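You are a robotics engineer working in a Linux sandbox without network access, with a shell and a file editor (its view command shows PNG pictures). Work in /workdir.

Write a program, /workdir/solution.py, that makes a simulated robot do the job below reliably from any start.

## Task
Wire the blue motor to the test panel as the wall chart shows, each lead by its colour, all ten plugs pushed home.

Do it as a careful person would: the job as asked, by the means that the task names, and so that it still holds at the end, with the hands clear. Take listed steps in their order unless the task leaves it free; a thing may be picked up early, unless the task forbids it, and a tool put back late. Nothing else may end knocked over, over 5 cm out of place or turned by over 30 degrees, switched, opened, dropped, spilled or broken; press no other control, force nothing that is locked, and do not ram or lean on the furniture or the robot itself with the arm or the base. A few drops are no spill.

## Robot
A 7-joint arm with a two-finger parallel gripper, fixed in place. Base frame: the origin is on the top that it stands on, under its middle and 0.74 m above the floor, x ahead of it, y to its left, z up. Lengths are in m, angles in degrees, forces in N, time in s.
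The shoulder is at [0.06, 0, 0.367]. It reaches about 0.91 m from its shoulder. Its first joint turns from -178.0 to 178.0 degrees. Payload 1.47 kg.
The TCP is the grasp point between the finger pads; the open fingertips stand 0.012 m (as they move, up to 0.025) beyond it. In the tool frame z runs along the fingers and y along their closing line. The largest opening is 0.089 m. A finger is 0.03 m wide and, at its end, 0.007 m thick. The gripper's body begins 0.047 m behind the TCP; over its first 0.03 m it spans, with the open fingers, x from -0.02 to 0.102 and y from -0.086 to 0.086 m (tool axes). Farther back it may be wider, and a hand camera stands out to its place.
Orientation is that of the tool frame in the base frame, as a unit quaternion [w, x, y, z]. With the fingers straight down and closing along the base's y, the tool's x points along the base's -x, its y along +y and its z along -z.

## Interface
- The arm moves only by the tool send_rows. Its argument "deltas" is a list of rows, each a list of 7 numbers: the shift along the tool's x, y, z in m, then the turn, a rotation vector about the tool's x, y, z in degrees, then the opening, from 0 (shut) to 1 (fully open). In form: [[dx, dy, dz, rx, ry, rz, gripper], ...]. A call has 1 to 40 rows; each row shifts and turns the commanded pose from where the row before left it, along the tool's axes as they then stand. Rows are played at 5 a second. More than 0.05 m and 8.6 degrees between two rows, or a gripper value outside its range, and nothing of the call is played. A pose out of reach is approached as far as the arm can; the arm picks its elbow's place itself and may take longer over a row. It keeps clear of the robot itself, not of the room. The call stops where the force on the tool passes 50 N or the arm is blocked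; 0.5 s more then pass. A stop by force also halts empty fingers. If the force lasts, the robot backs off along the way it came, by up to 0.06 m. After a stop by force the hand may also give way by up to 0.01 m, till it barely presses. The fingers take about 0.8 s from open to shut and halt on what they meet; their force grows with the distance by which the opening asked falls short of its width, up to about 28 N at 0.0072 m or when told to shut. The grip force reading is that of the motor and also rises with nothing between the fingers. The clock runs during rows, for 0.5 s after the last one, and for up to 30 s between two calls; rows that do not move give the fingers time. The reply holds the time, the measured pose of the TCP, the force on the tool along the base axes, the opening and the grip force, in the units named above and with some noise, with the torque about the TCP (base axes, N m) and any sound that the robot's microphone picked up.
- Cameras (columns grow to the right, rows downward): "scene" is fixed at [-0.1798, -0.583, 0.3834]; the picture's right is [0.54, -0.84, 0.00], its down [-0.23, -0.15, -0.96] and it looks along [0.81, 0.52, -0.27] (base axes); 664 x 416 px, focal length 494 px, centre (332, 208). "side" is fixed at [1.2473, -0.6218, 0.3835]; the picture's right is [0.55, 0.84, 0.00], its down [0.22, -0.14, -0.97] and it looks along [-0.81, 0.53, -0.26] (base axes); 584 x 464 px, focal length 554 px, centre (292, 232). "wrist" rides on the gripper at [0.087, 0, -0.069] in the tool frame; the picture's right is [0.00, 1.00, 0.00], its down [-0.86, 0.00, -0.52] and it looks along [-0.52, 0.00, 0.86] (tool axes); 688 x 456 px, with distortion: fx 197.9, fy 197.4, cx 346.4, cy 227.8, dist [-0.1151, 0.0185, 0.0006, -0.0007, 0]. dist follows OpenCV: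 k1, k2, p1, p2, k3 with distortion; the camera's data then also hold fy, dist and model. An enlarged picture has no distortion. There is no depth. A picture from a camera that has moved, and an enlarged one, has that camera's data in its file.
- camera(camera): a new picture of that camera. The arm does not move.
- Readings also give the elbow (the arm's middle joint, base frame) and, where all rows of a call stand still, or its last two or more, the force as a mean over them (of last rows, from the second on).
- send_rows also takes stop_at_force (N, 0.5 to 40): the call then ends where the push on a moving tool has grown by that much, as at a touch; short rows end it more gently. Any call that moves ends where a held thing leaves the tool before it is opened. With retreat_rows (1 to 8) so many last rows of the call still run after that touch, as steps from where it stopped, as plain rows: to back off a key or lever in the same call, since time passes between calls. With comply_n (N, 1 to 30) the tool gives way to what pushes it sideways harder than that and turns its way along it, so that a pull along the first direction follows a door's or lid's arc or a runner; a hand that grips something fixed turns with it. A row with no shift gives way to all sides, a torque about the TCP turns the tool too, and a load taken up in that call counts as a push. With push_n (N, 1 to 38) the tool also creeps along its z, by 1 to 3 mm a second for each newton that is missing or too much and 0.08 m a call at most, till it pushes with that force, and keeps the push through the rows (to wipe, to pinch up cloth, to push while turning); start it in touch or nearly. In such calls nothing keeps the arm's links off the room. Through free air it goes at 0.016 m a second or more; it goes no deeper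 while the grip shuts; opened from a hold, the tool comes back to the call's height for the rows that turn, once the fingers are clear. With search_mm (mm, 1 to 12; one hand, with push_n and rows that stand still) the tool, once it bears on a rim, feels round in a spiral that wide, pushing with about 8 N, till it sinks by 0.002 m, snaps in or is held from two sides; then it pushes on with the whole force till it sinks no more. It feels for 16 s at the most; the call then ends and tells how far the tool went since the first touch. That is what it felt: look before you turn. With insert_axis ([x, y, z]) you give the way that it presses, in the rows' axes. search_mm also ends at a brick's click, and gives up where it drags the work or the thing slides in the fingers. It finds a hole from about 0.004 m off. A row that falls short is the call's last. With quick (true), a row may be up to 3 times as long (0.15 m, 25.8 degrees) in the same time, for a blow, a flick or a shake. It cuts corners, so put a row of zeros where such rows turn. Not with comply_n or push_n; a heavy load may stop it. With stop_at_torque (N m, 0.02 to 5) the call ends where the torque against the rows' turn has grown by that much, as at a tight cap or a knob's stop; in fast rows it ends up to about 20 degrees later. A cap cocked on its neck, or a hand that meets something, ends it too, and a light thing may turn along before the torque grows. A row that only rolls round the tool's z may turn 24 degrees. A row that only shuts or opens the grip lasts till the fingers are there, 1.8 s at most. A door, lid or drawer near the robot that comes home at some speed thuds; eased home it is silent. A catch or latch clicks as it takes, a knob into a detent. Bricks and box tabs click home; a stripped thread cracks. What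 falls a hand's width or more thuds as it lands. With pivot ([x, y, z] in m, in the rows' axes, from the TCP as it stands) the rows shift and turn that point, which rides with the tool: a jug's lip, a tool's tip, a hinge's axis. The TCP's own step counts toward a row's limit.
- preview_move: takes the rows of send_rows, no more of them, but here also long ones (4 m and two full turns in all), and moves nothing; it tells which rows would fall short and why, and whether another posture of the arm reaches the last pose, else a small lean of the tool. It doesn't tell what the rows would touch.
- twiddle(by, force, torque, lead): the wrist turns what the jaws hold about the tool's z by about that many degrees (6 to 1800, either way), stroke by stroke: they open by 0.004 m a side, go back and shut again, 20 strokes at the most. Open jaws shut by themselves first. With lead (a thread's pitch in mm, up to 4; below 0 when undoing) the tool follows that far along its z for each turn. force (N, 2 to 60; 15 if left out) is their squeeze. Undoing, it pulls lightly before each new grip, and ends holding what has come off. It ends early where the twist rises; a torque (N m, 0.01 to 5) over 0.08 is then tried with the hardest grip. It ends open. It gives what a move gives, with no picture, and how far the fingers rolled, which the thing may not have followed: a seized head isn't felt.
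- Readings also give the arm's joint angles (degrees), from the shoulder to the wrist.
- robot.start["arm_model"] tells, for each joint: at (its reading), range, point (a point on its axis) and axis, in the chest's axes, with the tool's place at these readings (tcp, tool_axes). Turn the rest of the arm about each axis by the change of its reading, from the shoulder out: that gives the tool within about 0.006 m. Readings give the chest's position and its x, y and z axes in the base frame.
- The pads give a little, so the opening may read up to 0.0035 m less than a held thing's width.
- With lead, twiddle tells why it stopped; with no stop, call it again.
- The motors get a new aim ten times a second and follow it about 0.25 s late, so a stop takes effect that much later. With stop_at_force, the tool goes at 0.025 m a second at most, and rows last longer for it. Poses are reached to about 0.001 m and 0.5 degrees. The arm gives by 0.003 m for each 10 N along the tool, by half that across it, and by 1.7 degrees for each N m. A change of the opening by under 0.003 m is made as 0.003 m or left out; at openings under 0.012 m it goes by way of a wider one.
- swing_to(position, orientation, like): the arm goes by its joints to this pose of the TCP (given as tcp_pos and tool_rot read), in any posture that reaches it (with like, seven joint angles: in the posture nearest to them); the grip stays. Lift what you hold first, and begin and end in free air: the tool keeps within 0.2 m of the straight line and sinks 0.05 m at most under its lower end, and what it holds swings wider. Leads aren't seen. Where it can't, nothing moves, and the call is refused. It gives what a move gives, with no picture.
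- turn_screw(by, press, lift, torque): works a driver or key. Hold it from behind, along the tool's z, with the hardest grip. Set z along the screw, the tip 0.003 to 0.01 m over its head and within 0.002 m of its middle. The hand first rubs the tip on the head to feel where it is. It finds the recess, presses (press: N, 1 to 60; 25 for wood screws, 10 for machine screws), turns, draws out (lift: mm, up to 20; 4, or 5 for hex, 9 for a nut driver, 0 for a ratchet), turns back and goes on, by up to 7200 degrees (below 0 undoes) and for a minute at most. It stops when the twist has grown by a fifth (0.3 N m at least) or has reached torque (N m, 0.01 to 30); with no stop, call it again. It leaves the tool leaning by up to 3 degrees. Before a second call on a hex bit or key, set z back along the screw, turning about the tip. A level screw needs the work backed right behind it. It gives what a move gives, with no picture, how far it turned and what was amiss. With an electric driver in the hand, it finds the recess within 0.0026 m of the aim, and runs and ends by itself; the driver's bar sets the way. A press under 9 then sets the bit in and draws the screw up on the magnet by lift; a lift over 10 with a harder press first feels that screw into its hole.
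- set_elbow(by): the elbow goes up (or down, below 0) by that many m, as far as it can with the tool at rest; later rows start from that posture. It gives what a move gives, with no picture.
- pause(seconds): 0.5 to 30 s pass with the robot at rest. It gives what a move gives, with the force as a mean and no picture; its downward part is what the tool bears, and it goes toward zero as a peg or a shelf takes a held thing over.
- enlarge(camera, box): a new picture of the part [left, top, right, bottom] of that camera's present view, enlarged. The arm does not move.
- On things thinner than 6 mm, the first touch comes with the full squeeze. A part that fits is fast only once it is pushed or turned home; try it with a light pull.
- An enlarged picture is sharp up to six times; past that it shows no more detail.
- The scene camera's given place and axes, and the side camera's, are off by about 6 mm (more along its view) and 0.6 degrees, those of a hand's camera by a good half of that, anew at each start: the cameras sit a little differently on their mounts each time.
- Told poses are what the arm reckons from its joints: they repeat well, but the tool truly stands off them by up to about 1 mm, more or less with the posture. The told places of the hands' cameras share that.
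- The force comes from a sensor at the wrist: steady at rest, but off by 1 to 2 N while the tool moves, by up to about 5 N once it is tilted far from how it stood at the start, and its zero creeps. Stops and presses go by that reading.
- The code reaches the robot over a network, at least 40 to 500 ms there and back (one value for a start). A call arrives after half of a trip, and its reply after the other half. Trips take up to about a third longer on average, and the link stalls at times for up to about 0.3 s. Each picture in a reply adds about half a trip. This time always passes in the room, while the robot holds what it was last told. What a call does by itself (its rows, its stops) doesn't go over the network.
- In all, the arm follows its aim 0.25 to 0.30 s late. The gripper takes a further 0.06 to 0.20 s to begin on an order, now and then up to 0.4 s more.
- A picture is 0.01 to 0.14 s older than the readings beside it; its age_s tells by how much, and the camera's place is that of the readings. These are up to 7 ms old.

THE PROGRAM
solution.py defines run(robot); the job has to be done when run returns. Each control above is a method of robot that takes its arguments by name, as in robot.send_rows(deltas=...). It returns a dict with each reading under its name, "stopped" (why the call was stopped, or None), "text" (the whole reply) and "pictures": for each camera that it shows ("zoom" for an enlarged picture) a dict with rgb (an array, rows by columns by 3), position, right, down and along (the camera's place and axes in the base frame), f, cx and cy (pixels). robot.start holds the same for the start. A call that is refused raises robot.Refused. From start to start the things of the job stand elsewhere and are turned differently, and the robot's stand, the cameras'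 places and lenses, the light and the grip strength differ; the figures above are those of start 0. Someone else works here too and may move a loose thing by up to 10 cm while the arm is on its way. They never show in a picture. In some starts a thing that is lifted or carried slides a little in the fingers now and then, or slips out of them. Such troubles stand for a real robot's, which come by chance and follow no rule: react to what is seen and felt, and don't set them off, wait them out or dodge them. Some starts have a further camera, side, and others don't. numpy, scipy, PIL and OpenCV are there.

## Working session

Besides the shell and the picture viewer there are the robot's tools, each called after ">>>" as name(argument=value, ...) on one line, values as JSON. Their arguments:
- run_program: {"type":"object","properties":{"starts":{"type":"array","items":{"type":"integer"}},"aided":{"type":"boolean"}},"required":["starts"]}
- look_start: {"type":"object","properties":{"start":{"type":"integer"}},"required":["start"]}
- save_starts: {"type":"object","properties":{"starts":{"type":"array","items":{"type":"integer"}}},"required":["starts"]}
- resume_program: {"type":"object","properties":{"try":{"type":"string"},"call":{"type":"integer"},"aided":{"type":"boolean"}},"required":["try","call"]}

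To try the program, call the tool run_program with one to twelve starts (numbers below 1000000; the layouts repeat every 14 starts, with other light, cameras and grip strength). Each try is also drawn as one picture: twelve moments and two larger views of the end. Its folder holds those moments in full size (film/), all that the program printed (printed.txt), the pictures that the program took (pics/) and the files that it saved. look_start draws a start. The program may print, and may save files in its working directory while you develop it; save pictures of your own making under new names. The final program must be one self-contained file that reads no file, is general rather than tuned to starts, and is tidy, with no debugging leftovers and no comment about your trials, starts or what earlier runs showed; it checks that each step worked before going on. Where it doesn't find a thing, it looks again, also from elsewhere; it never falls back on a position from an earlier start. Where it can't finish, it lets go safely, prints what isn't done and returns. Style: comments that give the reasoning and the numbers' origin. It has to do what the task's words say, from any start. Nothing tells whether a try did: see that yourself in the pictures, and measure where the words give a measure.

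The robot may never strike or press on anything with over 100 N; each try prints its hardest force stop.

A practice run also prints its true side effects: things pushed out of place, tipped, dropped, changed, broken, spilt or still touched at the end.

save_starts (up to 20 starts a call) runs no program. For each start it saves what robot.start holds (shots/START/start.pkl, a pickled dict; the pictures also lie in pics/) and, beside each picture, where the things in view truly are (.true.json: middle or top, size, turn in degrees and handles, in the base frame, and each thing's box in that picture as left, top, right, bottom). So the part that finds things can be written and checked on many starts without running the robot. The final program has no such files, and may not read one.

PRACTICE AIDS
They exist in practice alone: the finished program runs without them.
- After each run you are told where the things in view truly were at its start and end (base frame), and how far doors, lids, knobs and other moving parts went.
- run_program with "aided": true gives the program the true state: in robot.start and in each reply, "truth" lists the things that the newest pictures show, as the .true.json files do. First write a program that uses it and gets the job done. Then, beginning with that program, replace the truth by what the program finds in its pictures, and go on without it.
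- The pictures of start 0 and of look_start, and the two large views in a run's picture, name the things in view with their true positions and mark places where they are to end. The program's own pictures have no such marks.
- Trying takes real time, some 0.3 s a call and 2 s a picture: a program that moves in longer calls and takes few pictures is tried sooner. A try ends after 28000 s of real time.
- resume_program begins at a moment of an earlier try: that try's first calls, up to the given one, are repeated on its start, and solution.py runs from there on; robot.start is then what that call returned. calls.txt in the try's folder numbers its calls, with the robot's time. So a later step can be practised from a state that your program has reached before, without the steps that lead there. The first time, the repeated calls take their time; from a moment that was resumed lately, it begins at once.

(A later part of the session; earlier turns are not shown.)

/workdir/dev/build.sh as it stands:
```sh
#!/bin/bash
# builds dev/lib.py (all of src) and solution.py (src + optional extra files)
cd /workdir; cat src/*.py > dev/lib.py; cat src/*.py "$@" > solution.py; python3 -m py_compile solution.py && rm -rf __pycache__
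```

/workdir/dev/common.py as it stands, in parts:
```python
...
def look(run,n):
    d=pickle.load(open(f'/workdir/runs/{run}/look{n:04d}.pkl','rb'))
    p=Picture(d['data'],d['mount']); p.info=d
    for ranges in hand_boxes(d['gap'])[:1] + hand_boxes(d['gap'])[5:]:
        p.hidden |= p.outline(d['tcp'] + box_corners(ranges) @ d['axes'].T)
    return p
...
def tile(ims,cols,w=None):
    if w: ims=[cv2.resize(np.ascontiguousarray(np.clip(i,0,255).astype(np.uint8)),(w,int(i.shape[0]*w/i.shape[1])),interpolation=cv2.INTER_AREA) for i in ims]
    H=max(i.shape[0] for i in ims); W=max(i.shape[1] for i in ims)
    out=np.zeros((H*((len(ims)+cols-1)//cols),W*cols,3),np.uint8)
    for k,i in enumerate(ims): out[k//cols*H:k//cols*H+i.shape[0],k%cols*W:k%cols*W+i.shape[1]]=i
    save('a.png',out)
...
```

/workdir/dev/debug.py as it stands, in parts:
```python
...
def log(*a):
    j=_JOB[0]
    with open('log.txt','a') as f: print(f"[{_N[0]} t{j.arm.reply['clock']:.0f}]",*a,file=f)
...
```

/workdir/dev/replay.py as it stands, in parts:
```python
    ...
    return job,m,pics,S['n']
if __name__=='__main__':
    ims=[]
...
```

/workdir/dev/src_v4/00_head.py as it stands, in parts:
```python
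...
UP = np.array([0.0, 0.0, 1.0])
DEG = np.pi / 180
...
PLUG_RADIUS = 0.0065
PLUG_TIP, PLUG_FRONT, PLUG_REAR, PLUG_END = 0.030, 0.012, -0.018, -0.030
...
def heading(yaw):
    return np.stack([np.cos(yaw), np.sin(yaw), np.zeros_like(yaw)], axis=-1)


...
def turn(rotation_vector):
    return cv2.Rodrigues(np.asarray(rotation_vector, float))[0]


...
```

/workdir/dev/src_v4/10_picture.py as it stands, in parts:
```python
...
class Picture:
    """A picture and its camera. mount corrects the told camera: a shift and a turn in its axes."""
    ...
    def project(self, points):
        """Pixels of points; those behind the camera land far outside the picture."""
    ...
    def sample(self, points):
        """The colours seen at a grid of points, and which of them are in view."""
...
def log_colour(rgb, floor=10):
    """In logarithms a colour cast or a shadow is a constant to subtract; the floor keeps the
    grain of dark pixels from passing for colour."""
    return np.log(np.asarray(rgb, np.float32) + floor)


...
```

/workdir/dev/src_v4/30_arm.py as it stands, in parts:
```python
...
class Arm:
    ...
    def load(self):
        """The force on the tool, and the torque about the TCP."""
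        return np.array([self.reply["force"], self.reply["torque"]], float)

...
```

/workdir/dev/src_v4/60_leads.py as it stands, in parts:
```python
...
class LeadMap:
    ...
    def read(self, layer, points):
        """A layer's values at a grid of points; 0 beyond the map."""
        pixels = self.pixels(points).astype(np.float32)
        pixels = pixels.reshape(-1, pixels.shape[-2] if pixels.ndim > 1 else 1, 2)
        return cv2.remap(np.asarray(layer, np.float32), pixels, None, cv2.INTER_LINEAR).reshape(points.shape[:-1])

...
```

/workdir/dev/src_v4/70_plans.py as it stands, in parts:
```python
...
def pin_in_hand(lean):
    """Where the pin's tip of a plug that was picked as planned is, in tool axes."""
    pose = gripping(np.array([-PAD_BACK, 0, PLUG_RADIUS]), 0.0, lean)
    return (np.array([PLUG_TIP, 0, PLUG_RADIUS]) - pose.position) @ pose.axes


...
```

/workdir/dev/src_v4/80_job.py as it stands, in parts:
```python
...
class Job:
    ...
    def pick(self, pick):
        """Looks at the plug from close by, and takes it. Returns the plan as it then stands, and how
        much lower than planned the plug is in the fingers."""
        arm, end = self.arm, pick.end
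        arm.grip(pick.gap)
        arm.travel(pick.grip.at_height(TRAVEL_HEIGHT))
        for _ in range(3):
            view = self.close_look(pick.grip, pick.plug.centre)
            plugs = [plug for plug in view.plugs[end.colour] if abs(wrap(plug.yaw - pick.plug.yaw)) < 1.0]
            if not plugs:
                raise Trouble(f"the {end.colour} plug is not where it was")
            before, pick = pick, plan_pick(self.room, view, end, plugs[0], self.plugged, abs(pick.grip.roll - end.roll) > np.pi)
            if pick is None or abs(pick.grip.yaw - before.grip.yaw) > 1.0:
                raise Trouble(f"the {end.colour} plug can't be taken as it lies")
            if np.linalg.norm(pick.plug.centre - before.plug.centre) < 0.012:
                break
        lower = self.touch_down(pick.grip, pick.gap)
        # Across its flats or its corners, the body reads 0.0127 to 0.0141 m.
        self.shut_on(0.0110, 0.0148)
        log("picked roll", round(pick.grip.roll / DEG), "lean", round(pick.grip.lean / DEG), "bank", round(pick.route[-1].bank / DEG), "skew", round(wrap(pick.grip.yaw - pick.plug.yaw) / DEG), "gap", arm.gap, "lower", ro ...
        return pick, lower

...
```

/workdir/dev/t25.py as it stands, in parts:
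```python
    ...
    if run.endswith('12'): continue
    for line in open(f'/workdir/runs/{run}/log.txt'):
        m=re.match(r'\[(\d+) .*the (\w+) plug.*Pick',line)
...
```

View /workdir/v/a.png

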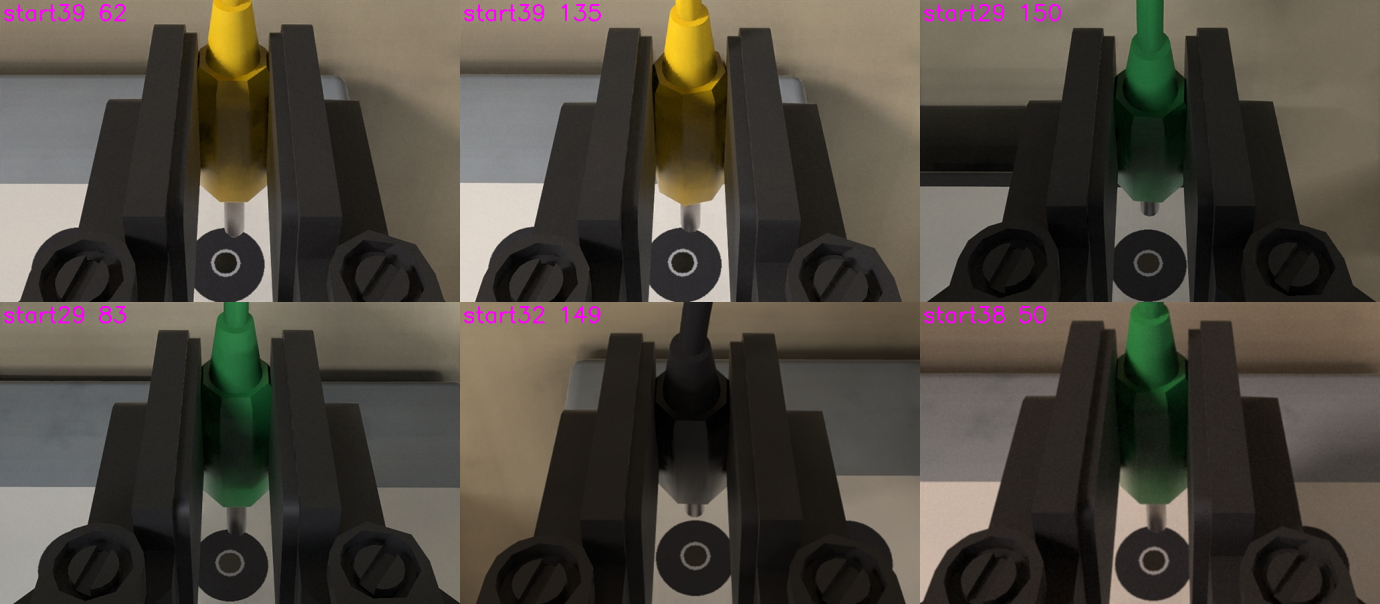

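```bash
cd /workdir && cat dev/common.py | head -50; cat > dev/t40.py <<'EOF'
from common import *
import re,glob,pickle,time
def cases(runs):
    for run in runs:
        L=open(f'/workdir/runs/{run}/log.txt').read().splitlines()
        for i,l in enumerate(L):
            if l.endswith('Pick'): what=l.split('] ')[1][4:-5]
            if 'picked roll' in l: lean=float(re.search(r'lean (\S+)',l)[1])*DEG; lower=float(l.split()[-1])
            if '] ring' in l:
                n=int(l[1:].split()[0]); k=0; miss=None; push=None
                for m in L[i+1:]:
                    if '] in ' in m: k+=1
                    if '] push' in m and push is None: push=m.split('] push ')[1][0]
                    if '] miss' in m: miss=[float(x) for x in m.split('miss')[1].replace('[','').replace(']','').split()]
                    if 'Pick' in m or 'Drag' in m: break
                yield run,n,what,lean,lower,k,push,miss
def outline():
    """pairs of points (ahead, aside, up), just inside and outside of edges"""
    P=[]
    for side in (-1,1):
        for s in np.linspace(-0.029,-0.021,9):
            r=np.interp(s,[PLUG_END,PLUG_REAR],[0.0030,0.0052]); P.append([(s,side*(r+e),0) for e in (-0.0004,0.0004)])
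        for a in np.linspace(22,58,9)*DEG:
            P.append([(PLUG_FRONT,side*(PLUG_RADIUS+e)*np.sin(a),(PLUG_RADIUS+e)*np.cos(a)) for e in (-0.0004,0.0007)])
        for a in np.linspace(5,60,6)*DEG:
            P.append([(PLUG_REAR,side*(PLUG_RADIUS+e)*np.sin(a),(PLUG_RADIUS+e)*np.cos(a)) for e in (-0.0005,0.0007)])
    return np.array(P)
def fit(pic,centre,frame):
    P=outline()
    best=[]
    ups=np.arange(-0.008,0.0081,0.0004); asides=np.arange(-0.003,0.0031,0.0003)
    shifts=np.array([(0,a,u) for a in asides for u in ups])
    for pitch in np.arange(-18,19,1.0)*DEG:
        Q=P@turn([0,-pitch,0]).T
        pts=centre+(Q.reshape(1,-1,3)+shifts[:,None])@frame
        c=log_colour(pic.sample(pts)[0]).reshape(len(shifts),-1,2,3)
        sc=np.minimum(np.linalg.norm(c[:,:,0]-c[:,:,1],axis=2),1.0).mean(axis=1)
        i=sc.argmax(); best.append((sc[i],pitch,*shifts[i][1:]))
    return max(best),best
if __name__=='__main__':
    runs=sorted(os.path.basename(r) for pat in sys.argv[1:] for r in glob.glob('/workdir/runs/'+pat))
    out=[]
    for run,n,what,lean,lower,k,push,miss in cases(runs):
        d=pickle.load(open(f'/workdir/runs/{run}/look{n:04d}.pkl','rb'))
        pic=Picture(d['data'],d['mount']); yaw=d['pose'][1]
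        frame=np.array([heading(yaw),heading(yaw+np.pi/2),UP])
        centre=d['tcp']+d['axes']@pin_in_hand(lean)-lower*UP-PLUG_TIP*frame[0]
        (sc,p,a,u),_=fit(pic,centre,frame)
        out.append((run,n,what,sc,p/DEG,a*1e3,u*1e3,k,push,miss,lean,centre,frame))
    pickle.dump(out,open('/workdir/dev/t40.pkl','wb'))
    for run in runs:
        print(run[4:],' '.join(f"{o[2][0] if 'black' not in o[2] else 'k'}{o[4]:+.0f}/{o[6]:+.1f}"+('!'*min(o[7]-1,3)) for o in out if o[0]==run))
EOF
cd dev && ./build.sh dev/debug.py && time python3 t40.py '019_start*'
```

```text
import sys, pickle, glob, json
sys.path.insert(0,'/workdir/dev')
from lib import *
def load_log(f):
    L=pickle.load(open(f,'rb'))
    bench=Bench(*L['bench']); devs=[Device(*d) for d in L['devices']]
    pics=[]
    for d,h in L['pics']:
        p=Picture(d,L['mount']); p.hidden=h; pics.append(p)
    return L,bench,devs,pics
def save(name,im): cv2.imwrite('/workdir/v/'+name,np.clip(im,0,255).astype(np.uint8)[:,:,::-1])
PAL={'red':(255,0,0),'green':(0,255,0),'blue':(0,80,255),'yellow':(255,255,0),'black':(255,0,255)}
def draw_map(m,pics,plugs=(),lines=()):
    im=np.zeros(m.points.shape)
    for p in pics:
        c,s=p.sample(m.points); im[s]=c[s]
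    im[~m.top]*=0.5
    for c,k in m.masks.items(): im[k]=0.3*im[k]+0.7*np.array(PAL[c])
    im=np.ascontiguousarray(np.clip(im,0,255).astype(np.uint8))
    px=lambda p: tuple(int(round(v)) for v in (p-m.points[0,0])@m.directions.T/m.step)
    for l in lines:
        if l is not None:
            for p in l: cv2.circle(im,px(p),0,(255,255,255),-1)
    for p in plugs:
        cv2.arrowedLine(im,px(p.centre),px(p.point(0.03)),(0,255,255),1,tipLength=0.3)
    return im[::-1]
def look(run,n):
    d=pickle.load(open(f'/workdir/runs/{run}/look{n:04d}.pkl','rb'))
    p=Picture(d['data'],d['mount']); p.info=d
    for ranges in hand_boxes(d['gap'])[:1] + hand_boxes(d['gap'])[5:]:
        p.hidden |= p.outline(d['tcp'] + box_corners(ranges) @ d['axes'].T)
    return p
def state(run,n=9999):
    fs=[f for f in sorted(glob.glob(f'/workdir/runs/{run}/state*.pkl')) if int(f[-8:-4])<=n]
    S=pickle.load(open(fs[-1],'rb')); S['bench']=Bench(*S['bench']); S['devices']=[Device(*d) for d in S['devices']]
    return S
def tile(ims,cols,w=None):
    if w: ims=[cv2.resize(np.ascontiguousarray(np.clip(i,0,255).astype(np.uint8)),(w,int(i.shape[0]*w/i.shape[1])),interpolation=cv2.INTER_AREA) for i in ims]
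    H=max(i.shape[0] for i in ims); W=max(i.shape[1] for i in ims)
    out=np.zeros((H*((len(ims)+cols-1)//cols),W*cols,3),np.uint8)
    for k,i in enumerate(ims): out[k//cols*H:k//cols*H+i.shape[0],k%cols*W:k%cols*W+i.shape[1]]=i
    save('a.png',out)
def label(im,t):
    im=np.ascontiguousarray(np.clip(im,0,255).astype(np.uint8)); s=im.shape[1]/500
    cv2.putText(im,str(t),(4,int(22*s)),0,0.8*s,(255,0,255),max(1,int(2*s))); return imTraceback (most recent call last):
  File "/workdir/dev/t40.py", line 41, in <module>
    runs=sorted(os.path.basename(r) for pat in sys.argv[1:] for r in glob.glob('/workdir/runs/'+pat))
  File "/workdir/dev/t40.py", line 41, in <genexpr>
    runs=sorted(os.path.basename(r) for pat in sys.argv[1:] for r in glob.glob('/workdir/runs/'+pat))
                ^^
NameError: name 'os' is not defined. Did you forget to import 'os'?

real	0m0.351s
user	0m0.453s
sys	0m0.059s
```

```bash
cd /workdir/dev && sed -i 's/^import re,glob/import os,re,glob/' t40.py && time python3 t40.py '019_start*'
```

```text
start28 g+2/-0.4 g-4/+0.0 b+2/-0.4 b+1/+0.4 y+1/-0.4 y+1/+0.0 k+1/+0.8 k+1/-0.8 r+1/-1.2 r+1/-1.2
start29 g+1/-0.4 g-8/+0.8! b+1/-0.4 b+1/+0.4 y+1/+0.0 y+1/+0.4 k+0/+0.8 k+2/+0.0 r+2/-0.4 r+1/+1.2
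start30 b-4/+0.4 b+2/-1.2 y+1/-1.2 y+1/-1.2 g+3/-0.8 g+1/-0.8 k-7/+1.6 k+2/-2.0 r+1/+0.0 r+6/-1.2
start31 g+2/-0.4 g+1/-0.4 y+2/-1.2 y+1/+0.0 b+1/-0.8 b+1/-0.8 k+4/+0.0!! k+3/+0.4 r+2/-0.4 r+1/-1.2
start32 g+1/-0.4 g+2/-0.4 k-5/-0.4! k-1/+0.0 b+2/-1.2 b+1/-0.4! y+1/-1.6 y+1/+0.0 r+1/-0.4 r+1/-1.2
start35 g+2/-1.2! g+2/-1.6 b+2/-1.2 b+2/+0.4 y+1/+0.0 y+1/+0.0 k+2/-0.4 k+2/-0.4 r+1/+0.4 r+4/-0.4
start37 b+2/-1.2 b+1/+0.0 y+1/-1.2 y+1/+0.4 k+1/+0.0 k+2/+0.4 r+1/+0.0 r+1/-0.4
start38 g+2/+0.0 g+2/-0.8 k+1/+0.0 k+2/-2.0 b+1/-1.2 b-5/+0.4 y+1/-0.8 y+1/-1.2 r+1/+0.0 r+1/-0.8
start39 y+6/-1.6!!! y+2/-0.8 y+3/+0.0 g+1/+0.0 g+1/-0.8 b+2/-0.4 b+1/+0.0 k+2/+0.4 k+2/-1.6 r+1/-0.4 r+2/-0.8
start40 g+1/-0.4 g-4/+0.8 b+2/-0.4 b+1/-1.2 k-1/-1.2 k+1/-0.8 y-4/+1.2 y+2/+0.4 r+1/-1.6 r+1/+0.0
start41 g+1/+0.8 g+1/+0.4 b+2/+0.0 b+1/-0.4 y+1/+0.4 y+2/+0.4 k+1/+0.0 k+2/+0.0 r+1/+0.4 r+1/-0.4
start47 g+0/+0.0 g+0/+0.4 b+1/+0.0 b+1/-1.2 y-3/+1.6 y+1/+0.0 k+0/+0.4 k+0/+1.2 r+1/+0.4 r+1/+1.2
real	0m20.735s
user	0m20.533s
sys	0m0.363s
```

```bash
cd /workdir/dev && cat > t41.py <<'EOF'
from t40 import *
out=pickle.load(open('t40.pkl','rb'))
sel=[o for o in out if abs(o[4]-1.3)>float(sys.argv[1]) or o[7]>2]
ims=[]
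for run,n,what,sc,p,a,u,k,push,miss,lean,centre,frame in sel[:15]:
    d=pickle.load(open(f'/workdir/runs/{run}/look{n:04d}.pkl','rb')); pic=Picture(d['data'],d['mount'])
    P=np.concatenate([outline().mean(axis=1),[(PLUG_TIP,y,0) for y in (-0.001,0,0.001)]])
    im=np.clip(255*(pic.rgb/255.)**0.7,0,255).astype(np.uint8); im=cv2.resize(im,None,fx=2,fy=2)
    for q in pic.project(centre+(P@turn([0,-p*DEG,0]).T+[0,a/1e3,u/1e3])@frame): cv2.circle(im,(int(q[0]*2+.5),int(q[1]*2+.5)),3,(255,0,255),-1)
    c=int(pic.project(centre)[0]*2); w=int(im.shape[0]*0.3)
    im=np.ascontiguousarray(im[:,c-w:c+w]); cv2.putText(im,f'{run[9:]}@{n} {p:+.0f} {sc:.2f} k{k}',(5,im.shape[0]-15),0,1.3,(0,255,255),3)
    ims.append(im); print(run,n,what,p,u,miss,round(lean/DEG))
tile(ims,6,250)
EOF
python3 t41.py 2.5
```

```text
019_start28 140 green plug at the panel -4.0 3.469446951953614e-15 [-0.0011, 0.0314, 0.0005] 6
019_start29 150 green plug at the motor -8.0 0.8000000000000038 None 6
019_start30 96 blue plug at the motor -4.0 0.4000000000000045 [-0.0003, 0.0311, 0.0004] 6
019_start30 332 black plug at the motor -7.0 1.600000000000004 [-0.0001, 0.0299, -0.0002] 6
019_start30 428 red plug at the motor 6.0 -1.199999999999997 [-0.0002, 0.0324, 0.0004] 6
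019_start31 318 black plug at the motor 4.0 3.469446951953614e-15 [-0.0005, 0.0314, -0.0004] 6
019_start32 149 black plug at the panel -5.0 -0.3999999999999967 None 12
019_start35 391 red plug at the panel 4.0 -0.3999999999999967 [-0.0022, 0.0309, 0.0] 6
019_start38 248 blue plug at the panel -5.0 0.4000000000000045 [0.0003, 0.0305, -0.0001] 6
019_start39 62 yellow plug at the panel 6.0 -1.5999999999999972 None 6
019_start40 119 green plug at the motor -4.0 0.8000000000000038 [0.0007, 0.0307, 0.0] 6
019_start40 287 yellow plug at the panel -4.0 1.200000000000003 [0.0006, 0.032, -0.0006] 6
019_start47 221 yellow plug at the motor -3.0 1.600000000000004 [0.0005, 0.0305, -0.0004] 6
```

View /workdir/v/a.png

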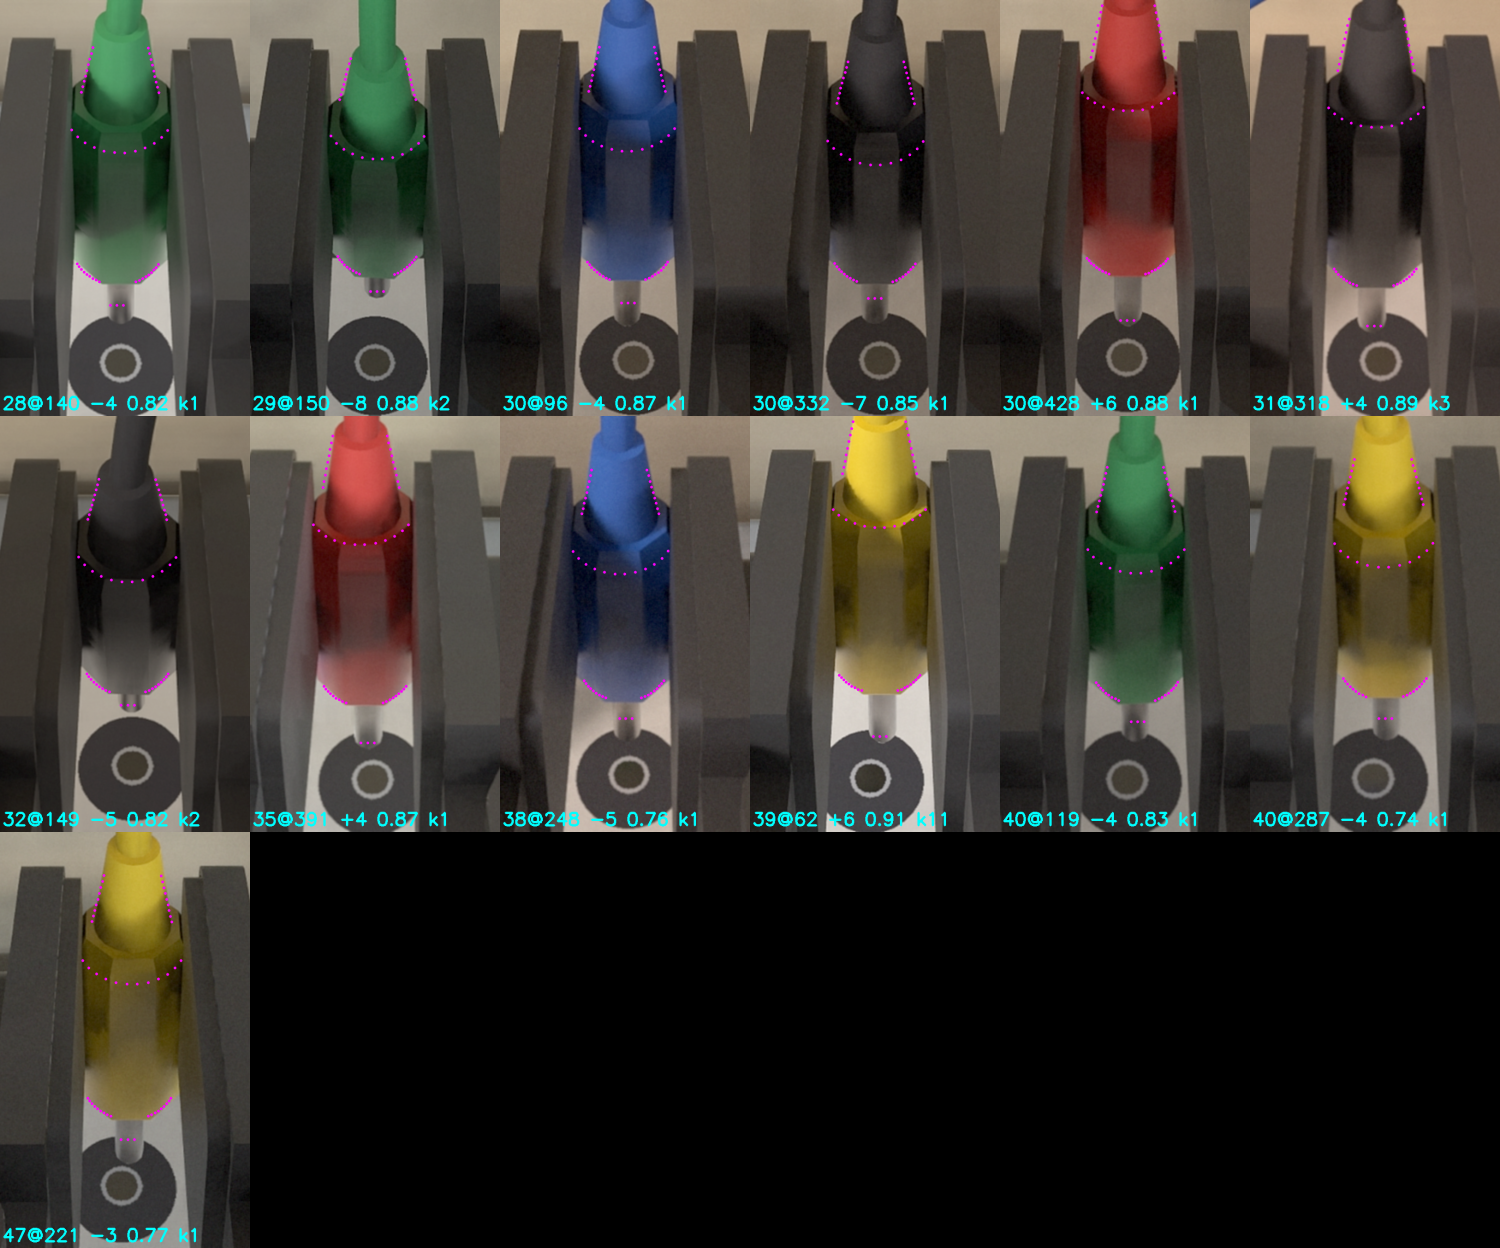

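```bash
cd /workdir/dev && python3 - <<'EOF'
s=open('t40.py').read()
a=s.index('def outline'); b=s.index('def fit')
s=s[:a]+'''def outline():
    """pairs of points (ahead, aside, up), just inside and outside of edges"""
    edges=[(s,np.interp(s,[PLUG_END,PLUG_REAR],[0.0030,0.0052]),90) for s in np.linspace(-0.0295,-0.023,8)]
    edges+=[(PLUG_REAR,PLUG_RADIUS,a) for a in (112,119,126,133)]
    edges+=[(PLUG_FRONT,PLUG_RADIUS,a) for a in np.linspace(22,58,8)]
    edges+=[(s,0.002,90) for s in (0.0265,0.028)]+[(0.029,0.002,a) for a in (10,40)]
    edges+=[(PLUG_END,0.003,a) for a in (115,125)]
    return np.array([[(s,side*(r+e)*np.sin(a*DEG),(r+e)*np.cos(a*DEG)) for e in (-0.0004,0.0005)] for s,r,a in edges for side in (-1,1)])
'''+s[b:]
s=s.replace("    for run in runs:\n        print(run[4:]","""    g=np.array([(o[5],o[9][0]*1e3,o[6],o[4],o[9][1]*1e3,o[9][2]*1e3) for o in out if o[9]])
    if len(g): print('lateral: miss sd %.2f, miss-a mean %.2f sd %.2f'%(g[:,1].std(),(g[:,1]-g[:,0]).mean(),(g[:,1]-g[:,0]).std()),'corr',np.round(np.corrcoef(g.T)[2:4,4:],2),'min score',min(o[3] for o in out))
    for run in runs:\n        print(run[4:]""")
open('t40.py','w').write(s)
EOF
python3 t40.py '019_start*' && python3 t41.py 2.0 >/dev/null
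```

```text
lateral: miss sd 0.87, miss-a mean -0.30 sd 0.46 corr [[-0.37 -0.65]
 [ 0.29  0.04]] min score 0.6762672
start28 g+1/-0.4 g-2/+0.0 b+0/+0.0 b-1/+0.8 y-3/+0.0 y-1/+0.8 k-2/+1.6 k-2/-0.4 r-1/-0.8 r-1/-0.4
start29 g-2/+0.4 g-10/+1.6! b+0/+0.0 b-3/+1.2 y-1/+0.8 y-2/+0.8 k-3/+1.6 k-1/+0.4 r-1/+0.0 r-3/+2.0
start30 b+2/-0.4 b-1/-0.8 y-1/-0.8 y-1/-0.4 g+1/-0.4 g-1/-0.4 k-2/+0.8 k-1/-1.6 r-1/+0.4 r+3/-0.8
start31 g+0/+0.0 g-2/+0.4 y+0/-0.4 y-1/+0.8 b-1/-0.4 b-3/+0.0 k+2/+0.4!! k-1/+1.2 r+0/+0.0 r-1/-0.8
start32 g-1/+0.4 g-2/+0.0 k-7/+0.0! k-4/+0.8 b-1/-0.8 b-1/+0.0! y-1/-1.2 y-2/+0.8 r-1/+0.0 r-2/-0.4
start35 g+0/-0.8! g+0/-1.2 b-1/-0.8 b+1/+0.8 y-1/+0.8 y-4/+1.2 k+0/+0.0 k+0/+0.0 r-1/+0.8 r+1/+0.4
start37 b-1/-0.4 b-3/+0.8 y-1/-0.4 y-3/+1.2 k-2/+0.8 k-1/+0.8 r-2/+0.8 r-1/+0.4
start38 g-1/+0.8 g-1/+0.0 k-3/+0.8 k+0/-1.6 b-1/-0.8 b-2/+0.4 y-2/+0.0 y-1/-0.4 r+10/+3.6 r-2/-0.4
start39 y+4/-0.8!!! y+0/-0.4 y-1/+1.2 g-1/+0.8 g-2/+0.0 b-1/+0.4 b-2/+0.8 k-1/+0.8 k+0/-1.2 r-1/+0.4 r-1/-0.4
start40 g-2/+0.4 g-3/+0.8 b-2/+0.0 b-1/-0.8 k-3/-0.4 k-1/+0.0 y+0/+0.8 y+0/+1.2 r-2/-0.8 r-2/+0.8
start41 g-1/+1.6 g+0/+1.2 b+0/+0.4 b-1/+0.4 y-2/+1.2 y+0/+0.8 k+0/+0.4 k-1/+0.4 r-1/+1.2 r-2/+0.0
start47 g-3/+0.8 g-2/+1.2 b-1/+0.8 b-1/-0.4 y+1/+1.6 y-1/+0.4 k-4/+1.2 k-3/+2.0 r-8/+2.0 r-1/+2.0
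```

View /workdir/v/a.png

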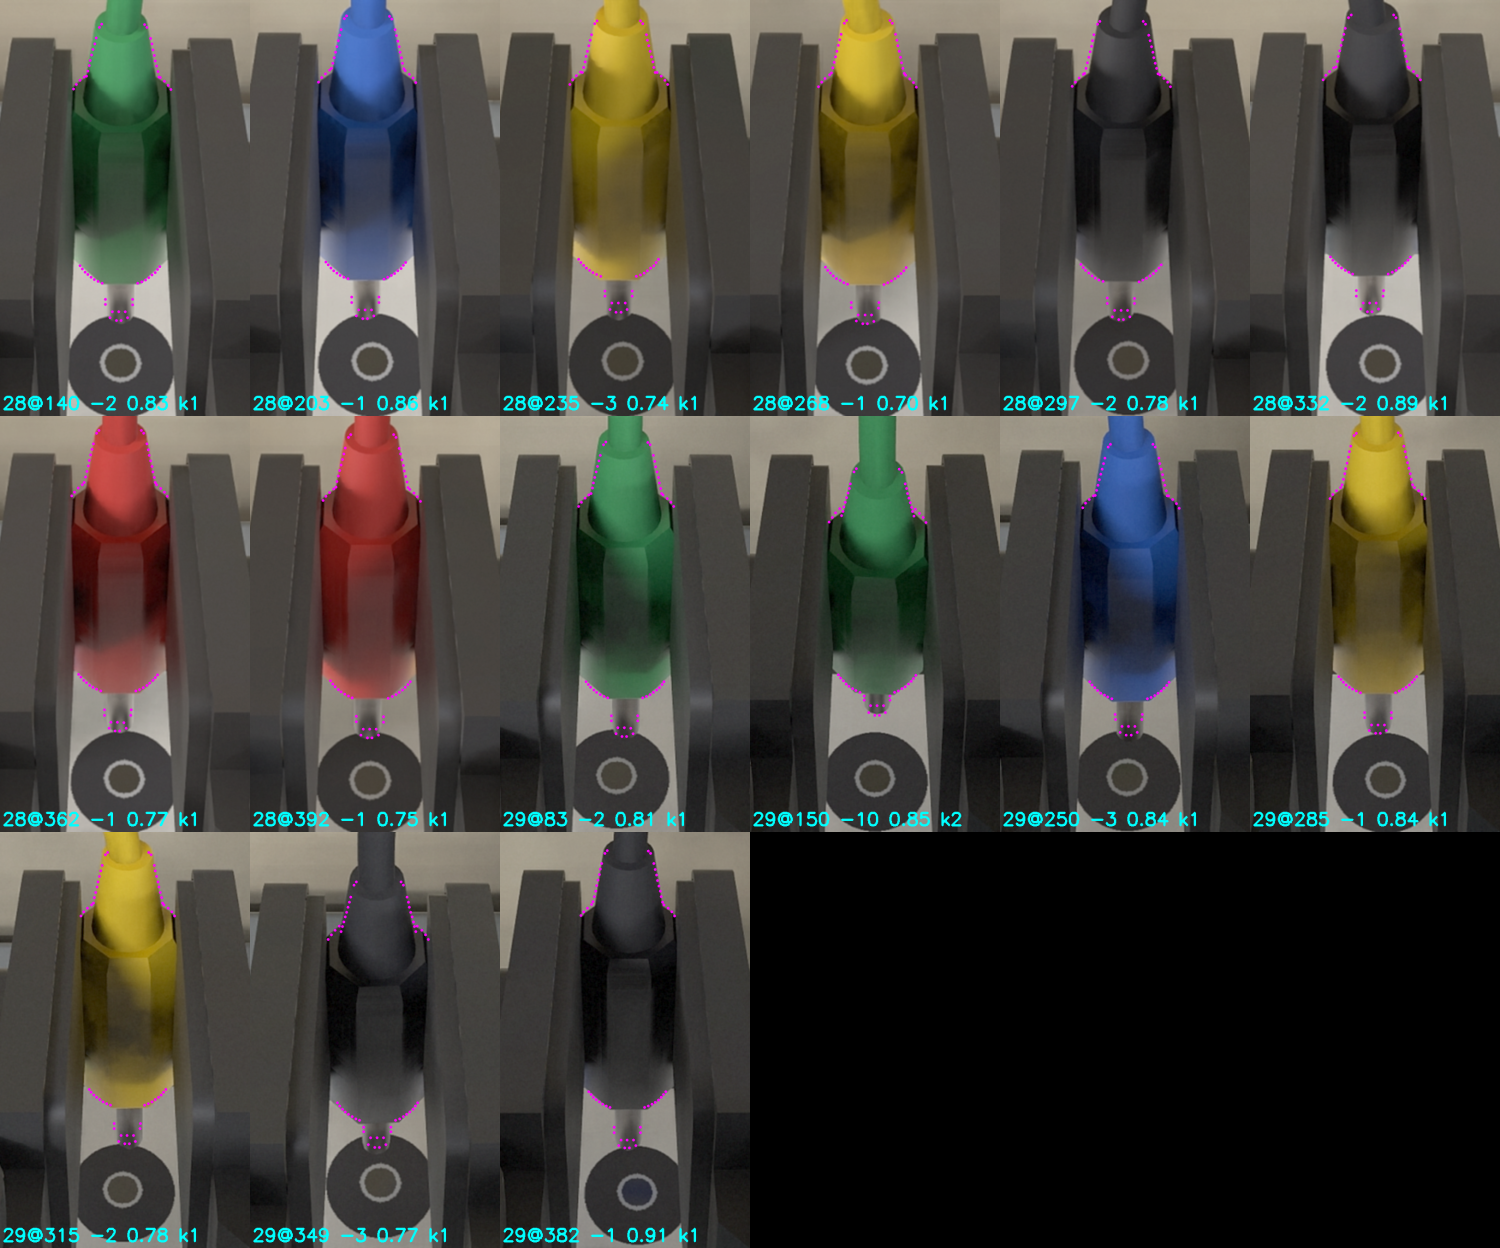

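```bash
cd /workdir/dev && python3 - <<'EOF'
s=open('t40.py').read()
a=s.index('def outline'); b=s.index("if __name__")
s=s[:a]+'''def outline():
    """pairs of points (ahead, aside, up), just inside and outside of edges"""
    edges=[(s,np.interp(s,[PLUG_END,PLUG_REAR],[0.0032,0.0050]),90) for s in np.linspace(-0.030,-0.024,7)]
    edges+=[(PLUG_REAR-0.001,PLUG_RADIUS,a) for a in (112,119,126,133)]
    edges+=[(PLUG_FRONT,PLUG_RADIUS,a) for a in np.linspace(22,58,8)]
    edges+=[(s,0.002,90) for s in (0.0265,0.028)]+[(0.029,0.002,a) for a in (10,40)]
    edges+=[(PLUG_END-0.001,0.003,a) for a in (115,125)]
    return np.array([[(s,side*(r+e)*np.sin(a*DEG),(r+e)*np.cos(a*DEG)) for e in (-0.0004,0.0005)] for s,r,a in edges for side in (-1,1)])
def fit(pic,centre,frame):
    P=outline()
    best=[]
    ups=np.arange(-0.008,0.0081,0.0004); asides=np.arange(-0.003,0.0031,0.0003)
    shifts=np.array([(0,a,u) for a in asides for u in ups])
    for pitch in np.arange(-18,19,1.0)*DEG:
        Q=P@turn([0,-pitch,0]).T
        pts=centre+(Q.reshape(1,-1,3)+shifts[:,None])@frame
        c=log_colour(pic.sample(pts)[0]).reshape(len(shifts),-1,2,3)
        sc=np.minimum(np.linalg.norm(c[:,:,0]-c[:,:,1],axis=2),0.8).mean(axis=1)/0.8-0.3*abs(pitch)-10*np.abs(shifts[:,2])
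        i=sc.argmax(); best.append((sc[i],pitch,*shifts[i][1:]))
    return max(best),best
'''+s[b:]
open('t40.py','w').write(s)
EOF
python3 t40.py '019_start*' '015_start*' '018_start*' | sed 's/\([a-z][+-][012]\)\/[+-][01]\.[0-9] /. /g'; python3 - <<'EOF'
import pickle,numpy as np
o=pickle.load(open('/workdir/dev/t40.pkl','rb'))
p=np.array([x[4] for x in o]);u=np.array([x[6] for x in o]);k=abs(p)<4
print(len(p),p[k].mean(),p[k].std(),u[k].mean(),u[k].std(),np.percentile([x[3] for x in o],[0,1,5,50]))
EOF
```

```text
lateral: miss sd 0.87, miss-a mean -0.30 sd 0.46 corr [[-0.44 -0.69]
 [ 0.29 -0.1 ]] min score 0.7031831645038437
start16 b-3/-0.4 . y-4/+0.4 y-4/+0.0 g-4/+1.2 . . . . r+0/+0.4
start17 g-1/+1.6!! g-4/+0.4 . y-4/+1.6 b-4/+1.2 . k-1/+2.0 . r-4/-0.8 r-1/+0.8
start18 g-2/-0.8! . . b-3/+0.4 k-4/+1.6 k-3/+0.0 . y-4/+0.8 r-1/-0.8! r+0/-1.6
start19 . . b-3/-0.8 y-4/+2.0 k-3/+0.4 . r-4/+0.0 r-3/+1.2
start20 . b-3/+0.4 g-3/-0.8 . . y-3/-0.8 k-4/+0.4 . r-4/+0.4 r+0/+0.0
start21 . . b-4/+1.2 . y-4/+1.2 k-4/+0.0 k-4/+1.2 . r-4/+1.2 g-1/+0.0
start22 g-4/-0.4 . b-4/-0.4 . y-4/-0.8 y-4/-0.4 . . . r-3/+0.0
start23 g-3/+0.8 g-3/+0.0 . . . y-4/-0.4 k-3/+0.8 . r-4/+0.8 r+2/-1.2
start24 g-1/+0.0!!! g-4/+0.8 k-4/+1.6 k-3/+1.6!! . b-4/+1.2 . y-5/+1.2 r-5/+1.6 r-6/+1.6!!!
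start25 y-4/+0.0 . g-4/-0.4 b-3/+0.0 b-8/+2.4 k-4/-0.8 . . r-1/-2.0 y-1/-1.6
start26 g-3/+0.8 g-5/+1.2 b-4/+1.6 b-4/+2.8 k-5/+1.2 y-5/+2.4 y-4/+1.2 r-5/+1.2 r-4/+1.6
start27 . . b-4/+0.4 b-3/-0.8 y-3/+0.0 y-3/+0.0 . k-4/+0.4 r-3/+0.8 r-3/-0.8
start17 r-3/-0.4 r-1/+0.4
start18 r-1/-0.8! r-2/+0.0
start23 r-5/+0.8 r+0/+0.4
start25 r-5/+0.8 r-3/+0.8
start28 . g-4/+0.4 . b-4/+1.2 y-4/+0.4 . . k-4/+0.0 . r+0/-0.8
start29 g-4/+0.8 g-10/+1.6! . b-4/+1.6 . y-5/+1.2 . . . r-5/+2.4
start30 . . y-4/-0.4 . . . k-4/+1.6 . . r+1/-0.4
start31 . g-4/+0.8 . y-4/+1.2 b-4/+0.0 . k-1/+0.8!! . r-3/+0.4 r+0/-0.8
start32 . g-4/+0.4 k-6/+0.0! k-5/+1.2 b-4/-0.4 b-1/+0.0! y-4/-0.8 . . r-4/+0.0
start35 g-1/-0.4! g-3/-0.8 . . . y-5/+1.2 . k-3/+0.4 . r+2/+0.0
start37 . b-4/+0.8 y-4/+0.0 y-4/+1.6 . k-3/+1.2 r-5/+1.2 r-1/+0.4
start38 g-4/+1.2 g-4/+0.4 k-4/+1.2 k-3/-1.2 b-3/-0.4 b-4/+0.4 y-5/+0.4 . r-4/+0.8 r-4/+0.0
start39 y+0/-0.4!!! . y-3/+1.2 . . . b-5/+1.2 . . . r-3/+0.0
start40 g-3/+0.8 . b-4/+0.4 b-4/-0.4 . k-3/+0.4 y-3/+0.8 y-3/+1.2 . r-4/+1.2
start41 . . b-3/+0.8 . . . . . . r-1/+0.0
start47 . g-4/+1.6 b-4/+1.2 b-4/+0.0 . . k-4/+1.6 k-3/+2.0 . r+0/+1.6
244 -1.1708860759493671 1.2385835007326447 0.11139240506329477 0.7501877135170487 [0.70318316 0.71015858 0.74383976 0.85168941]
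```

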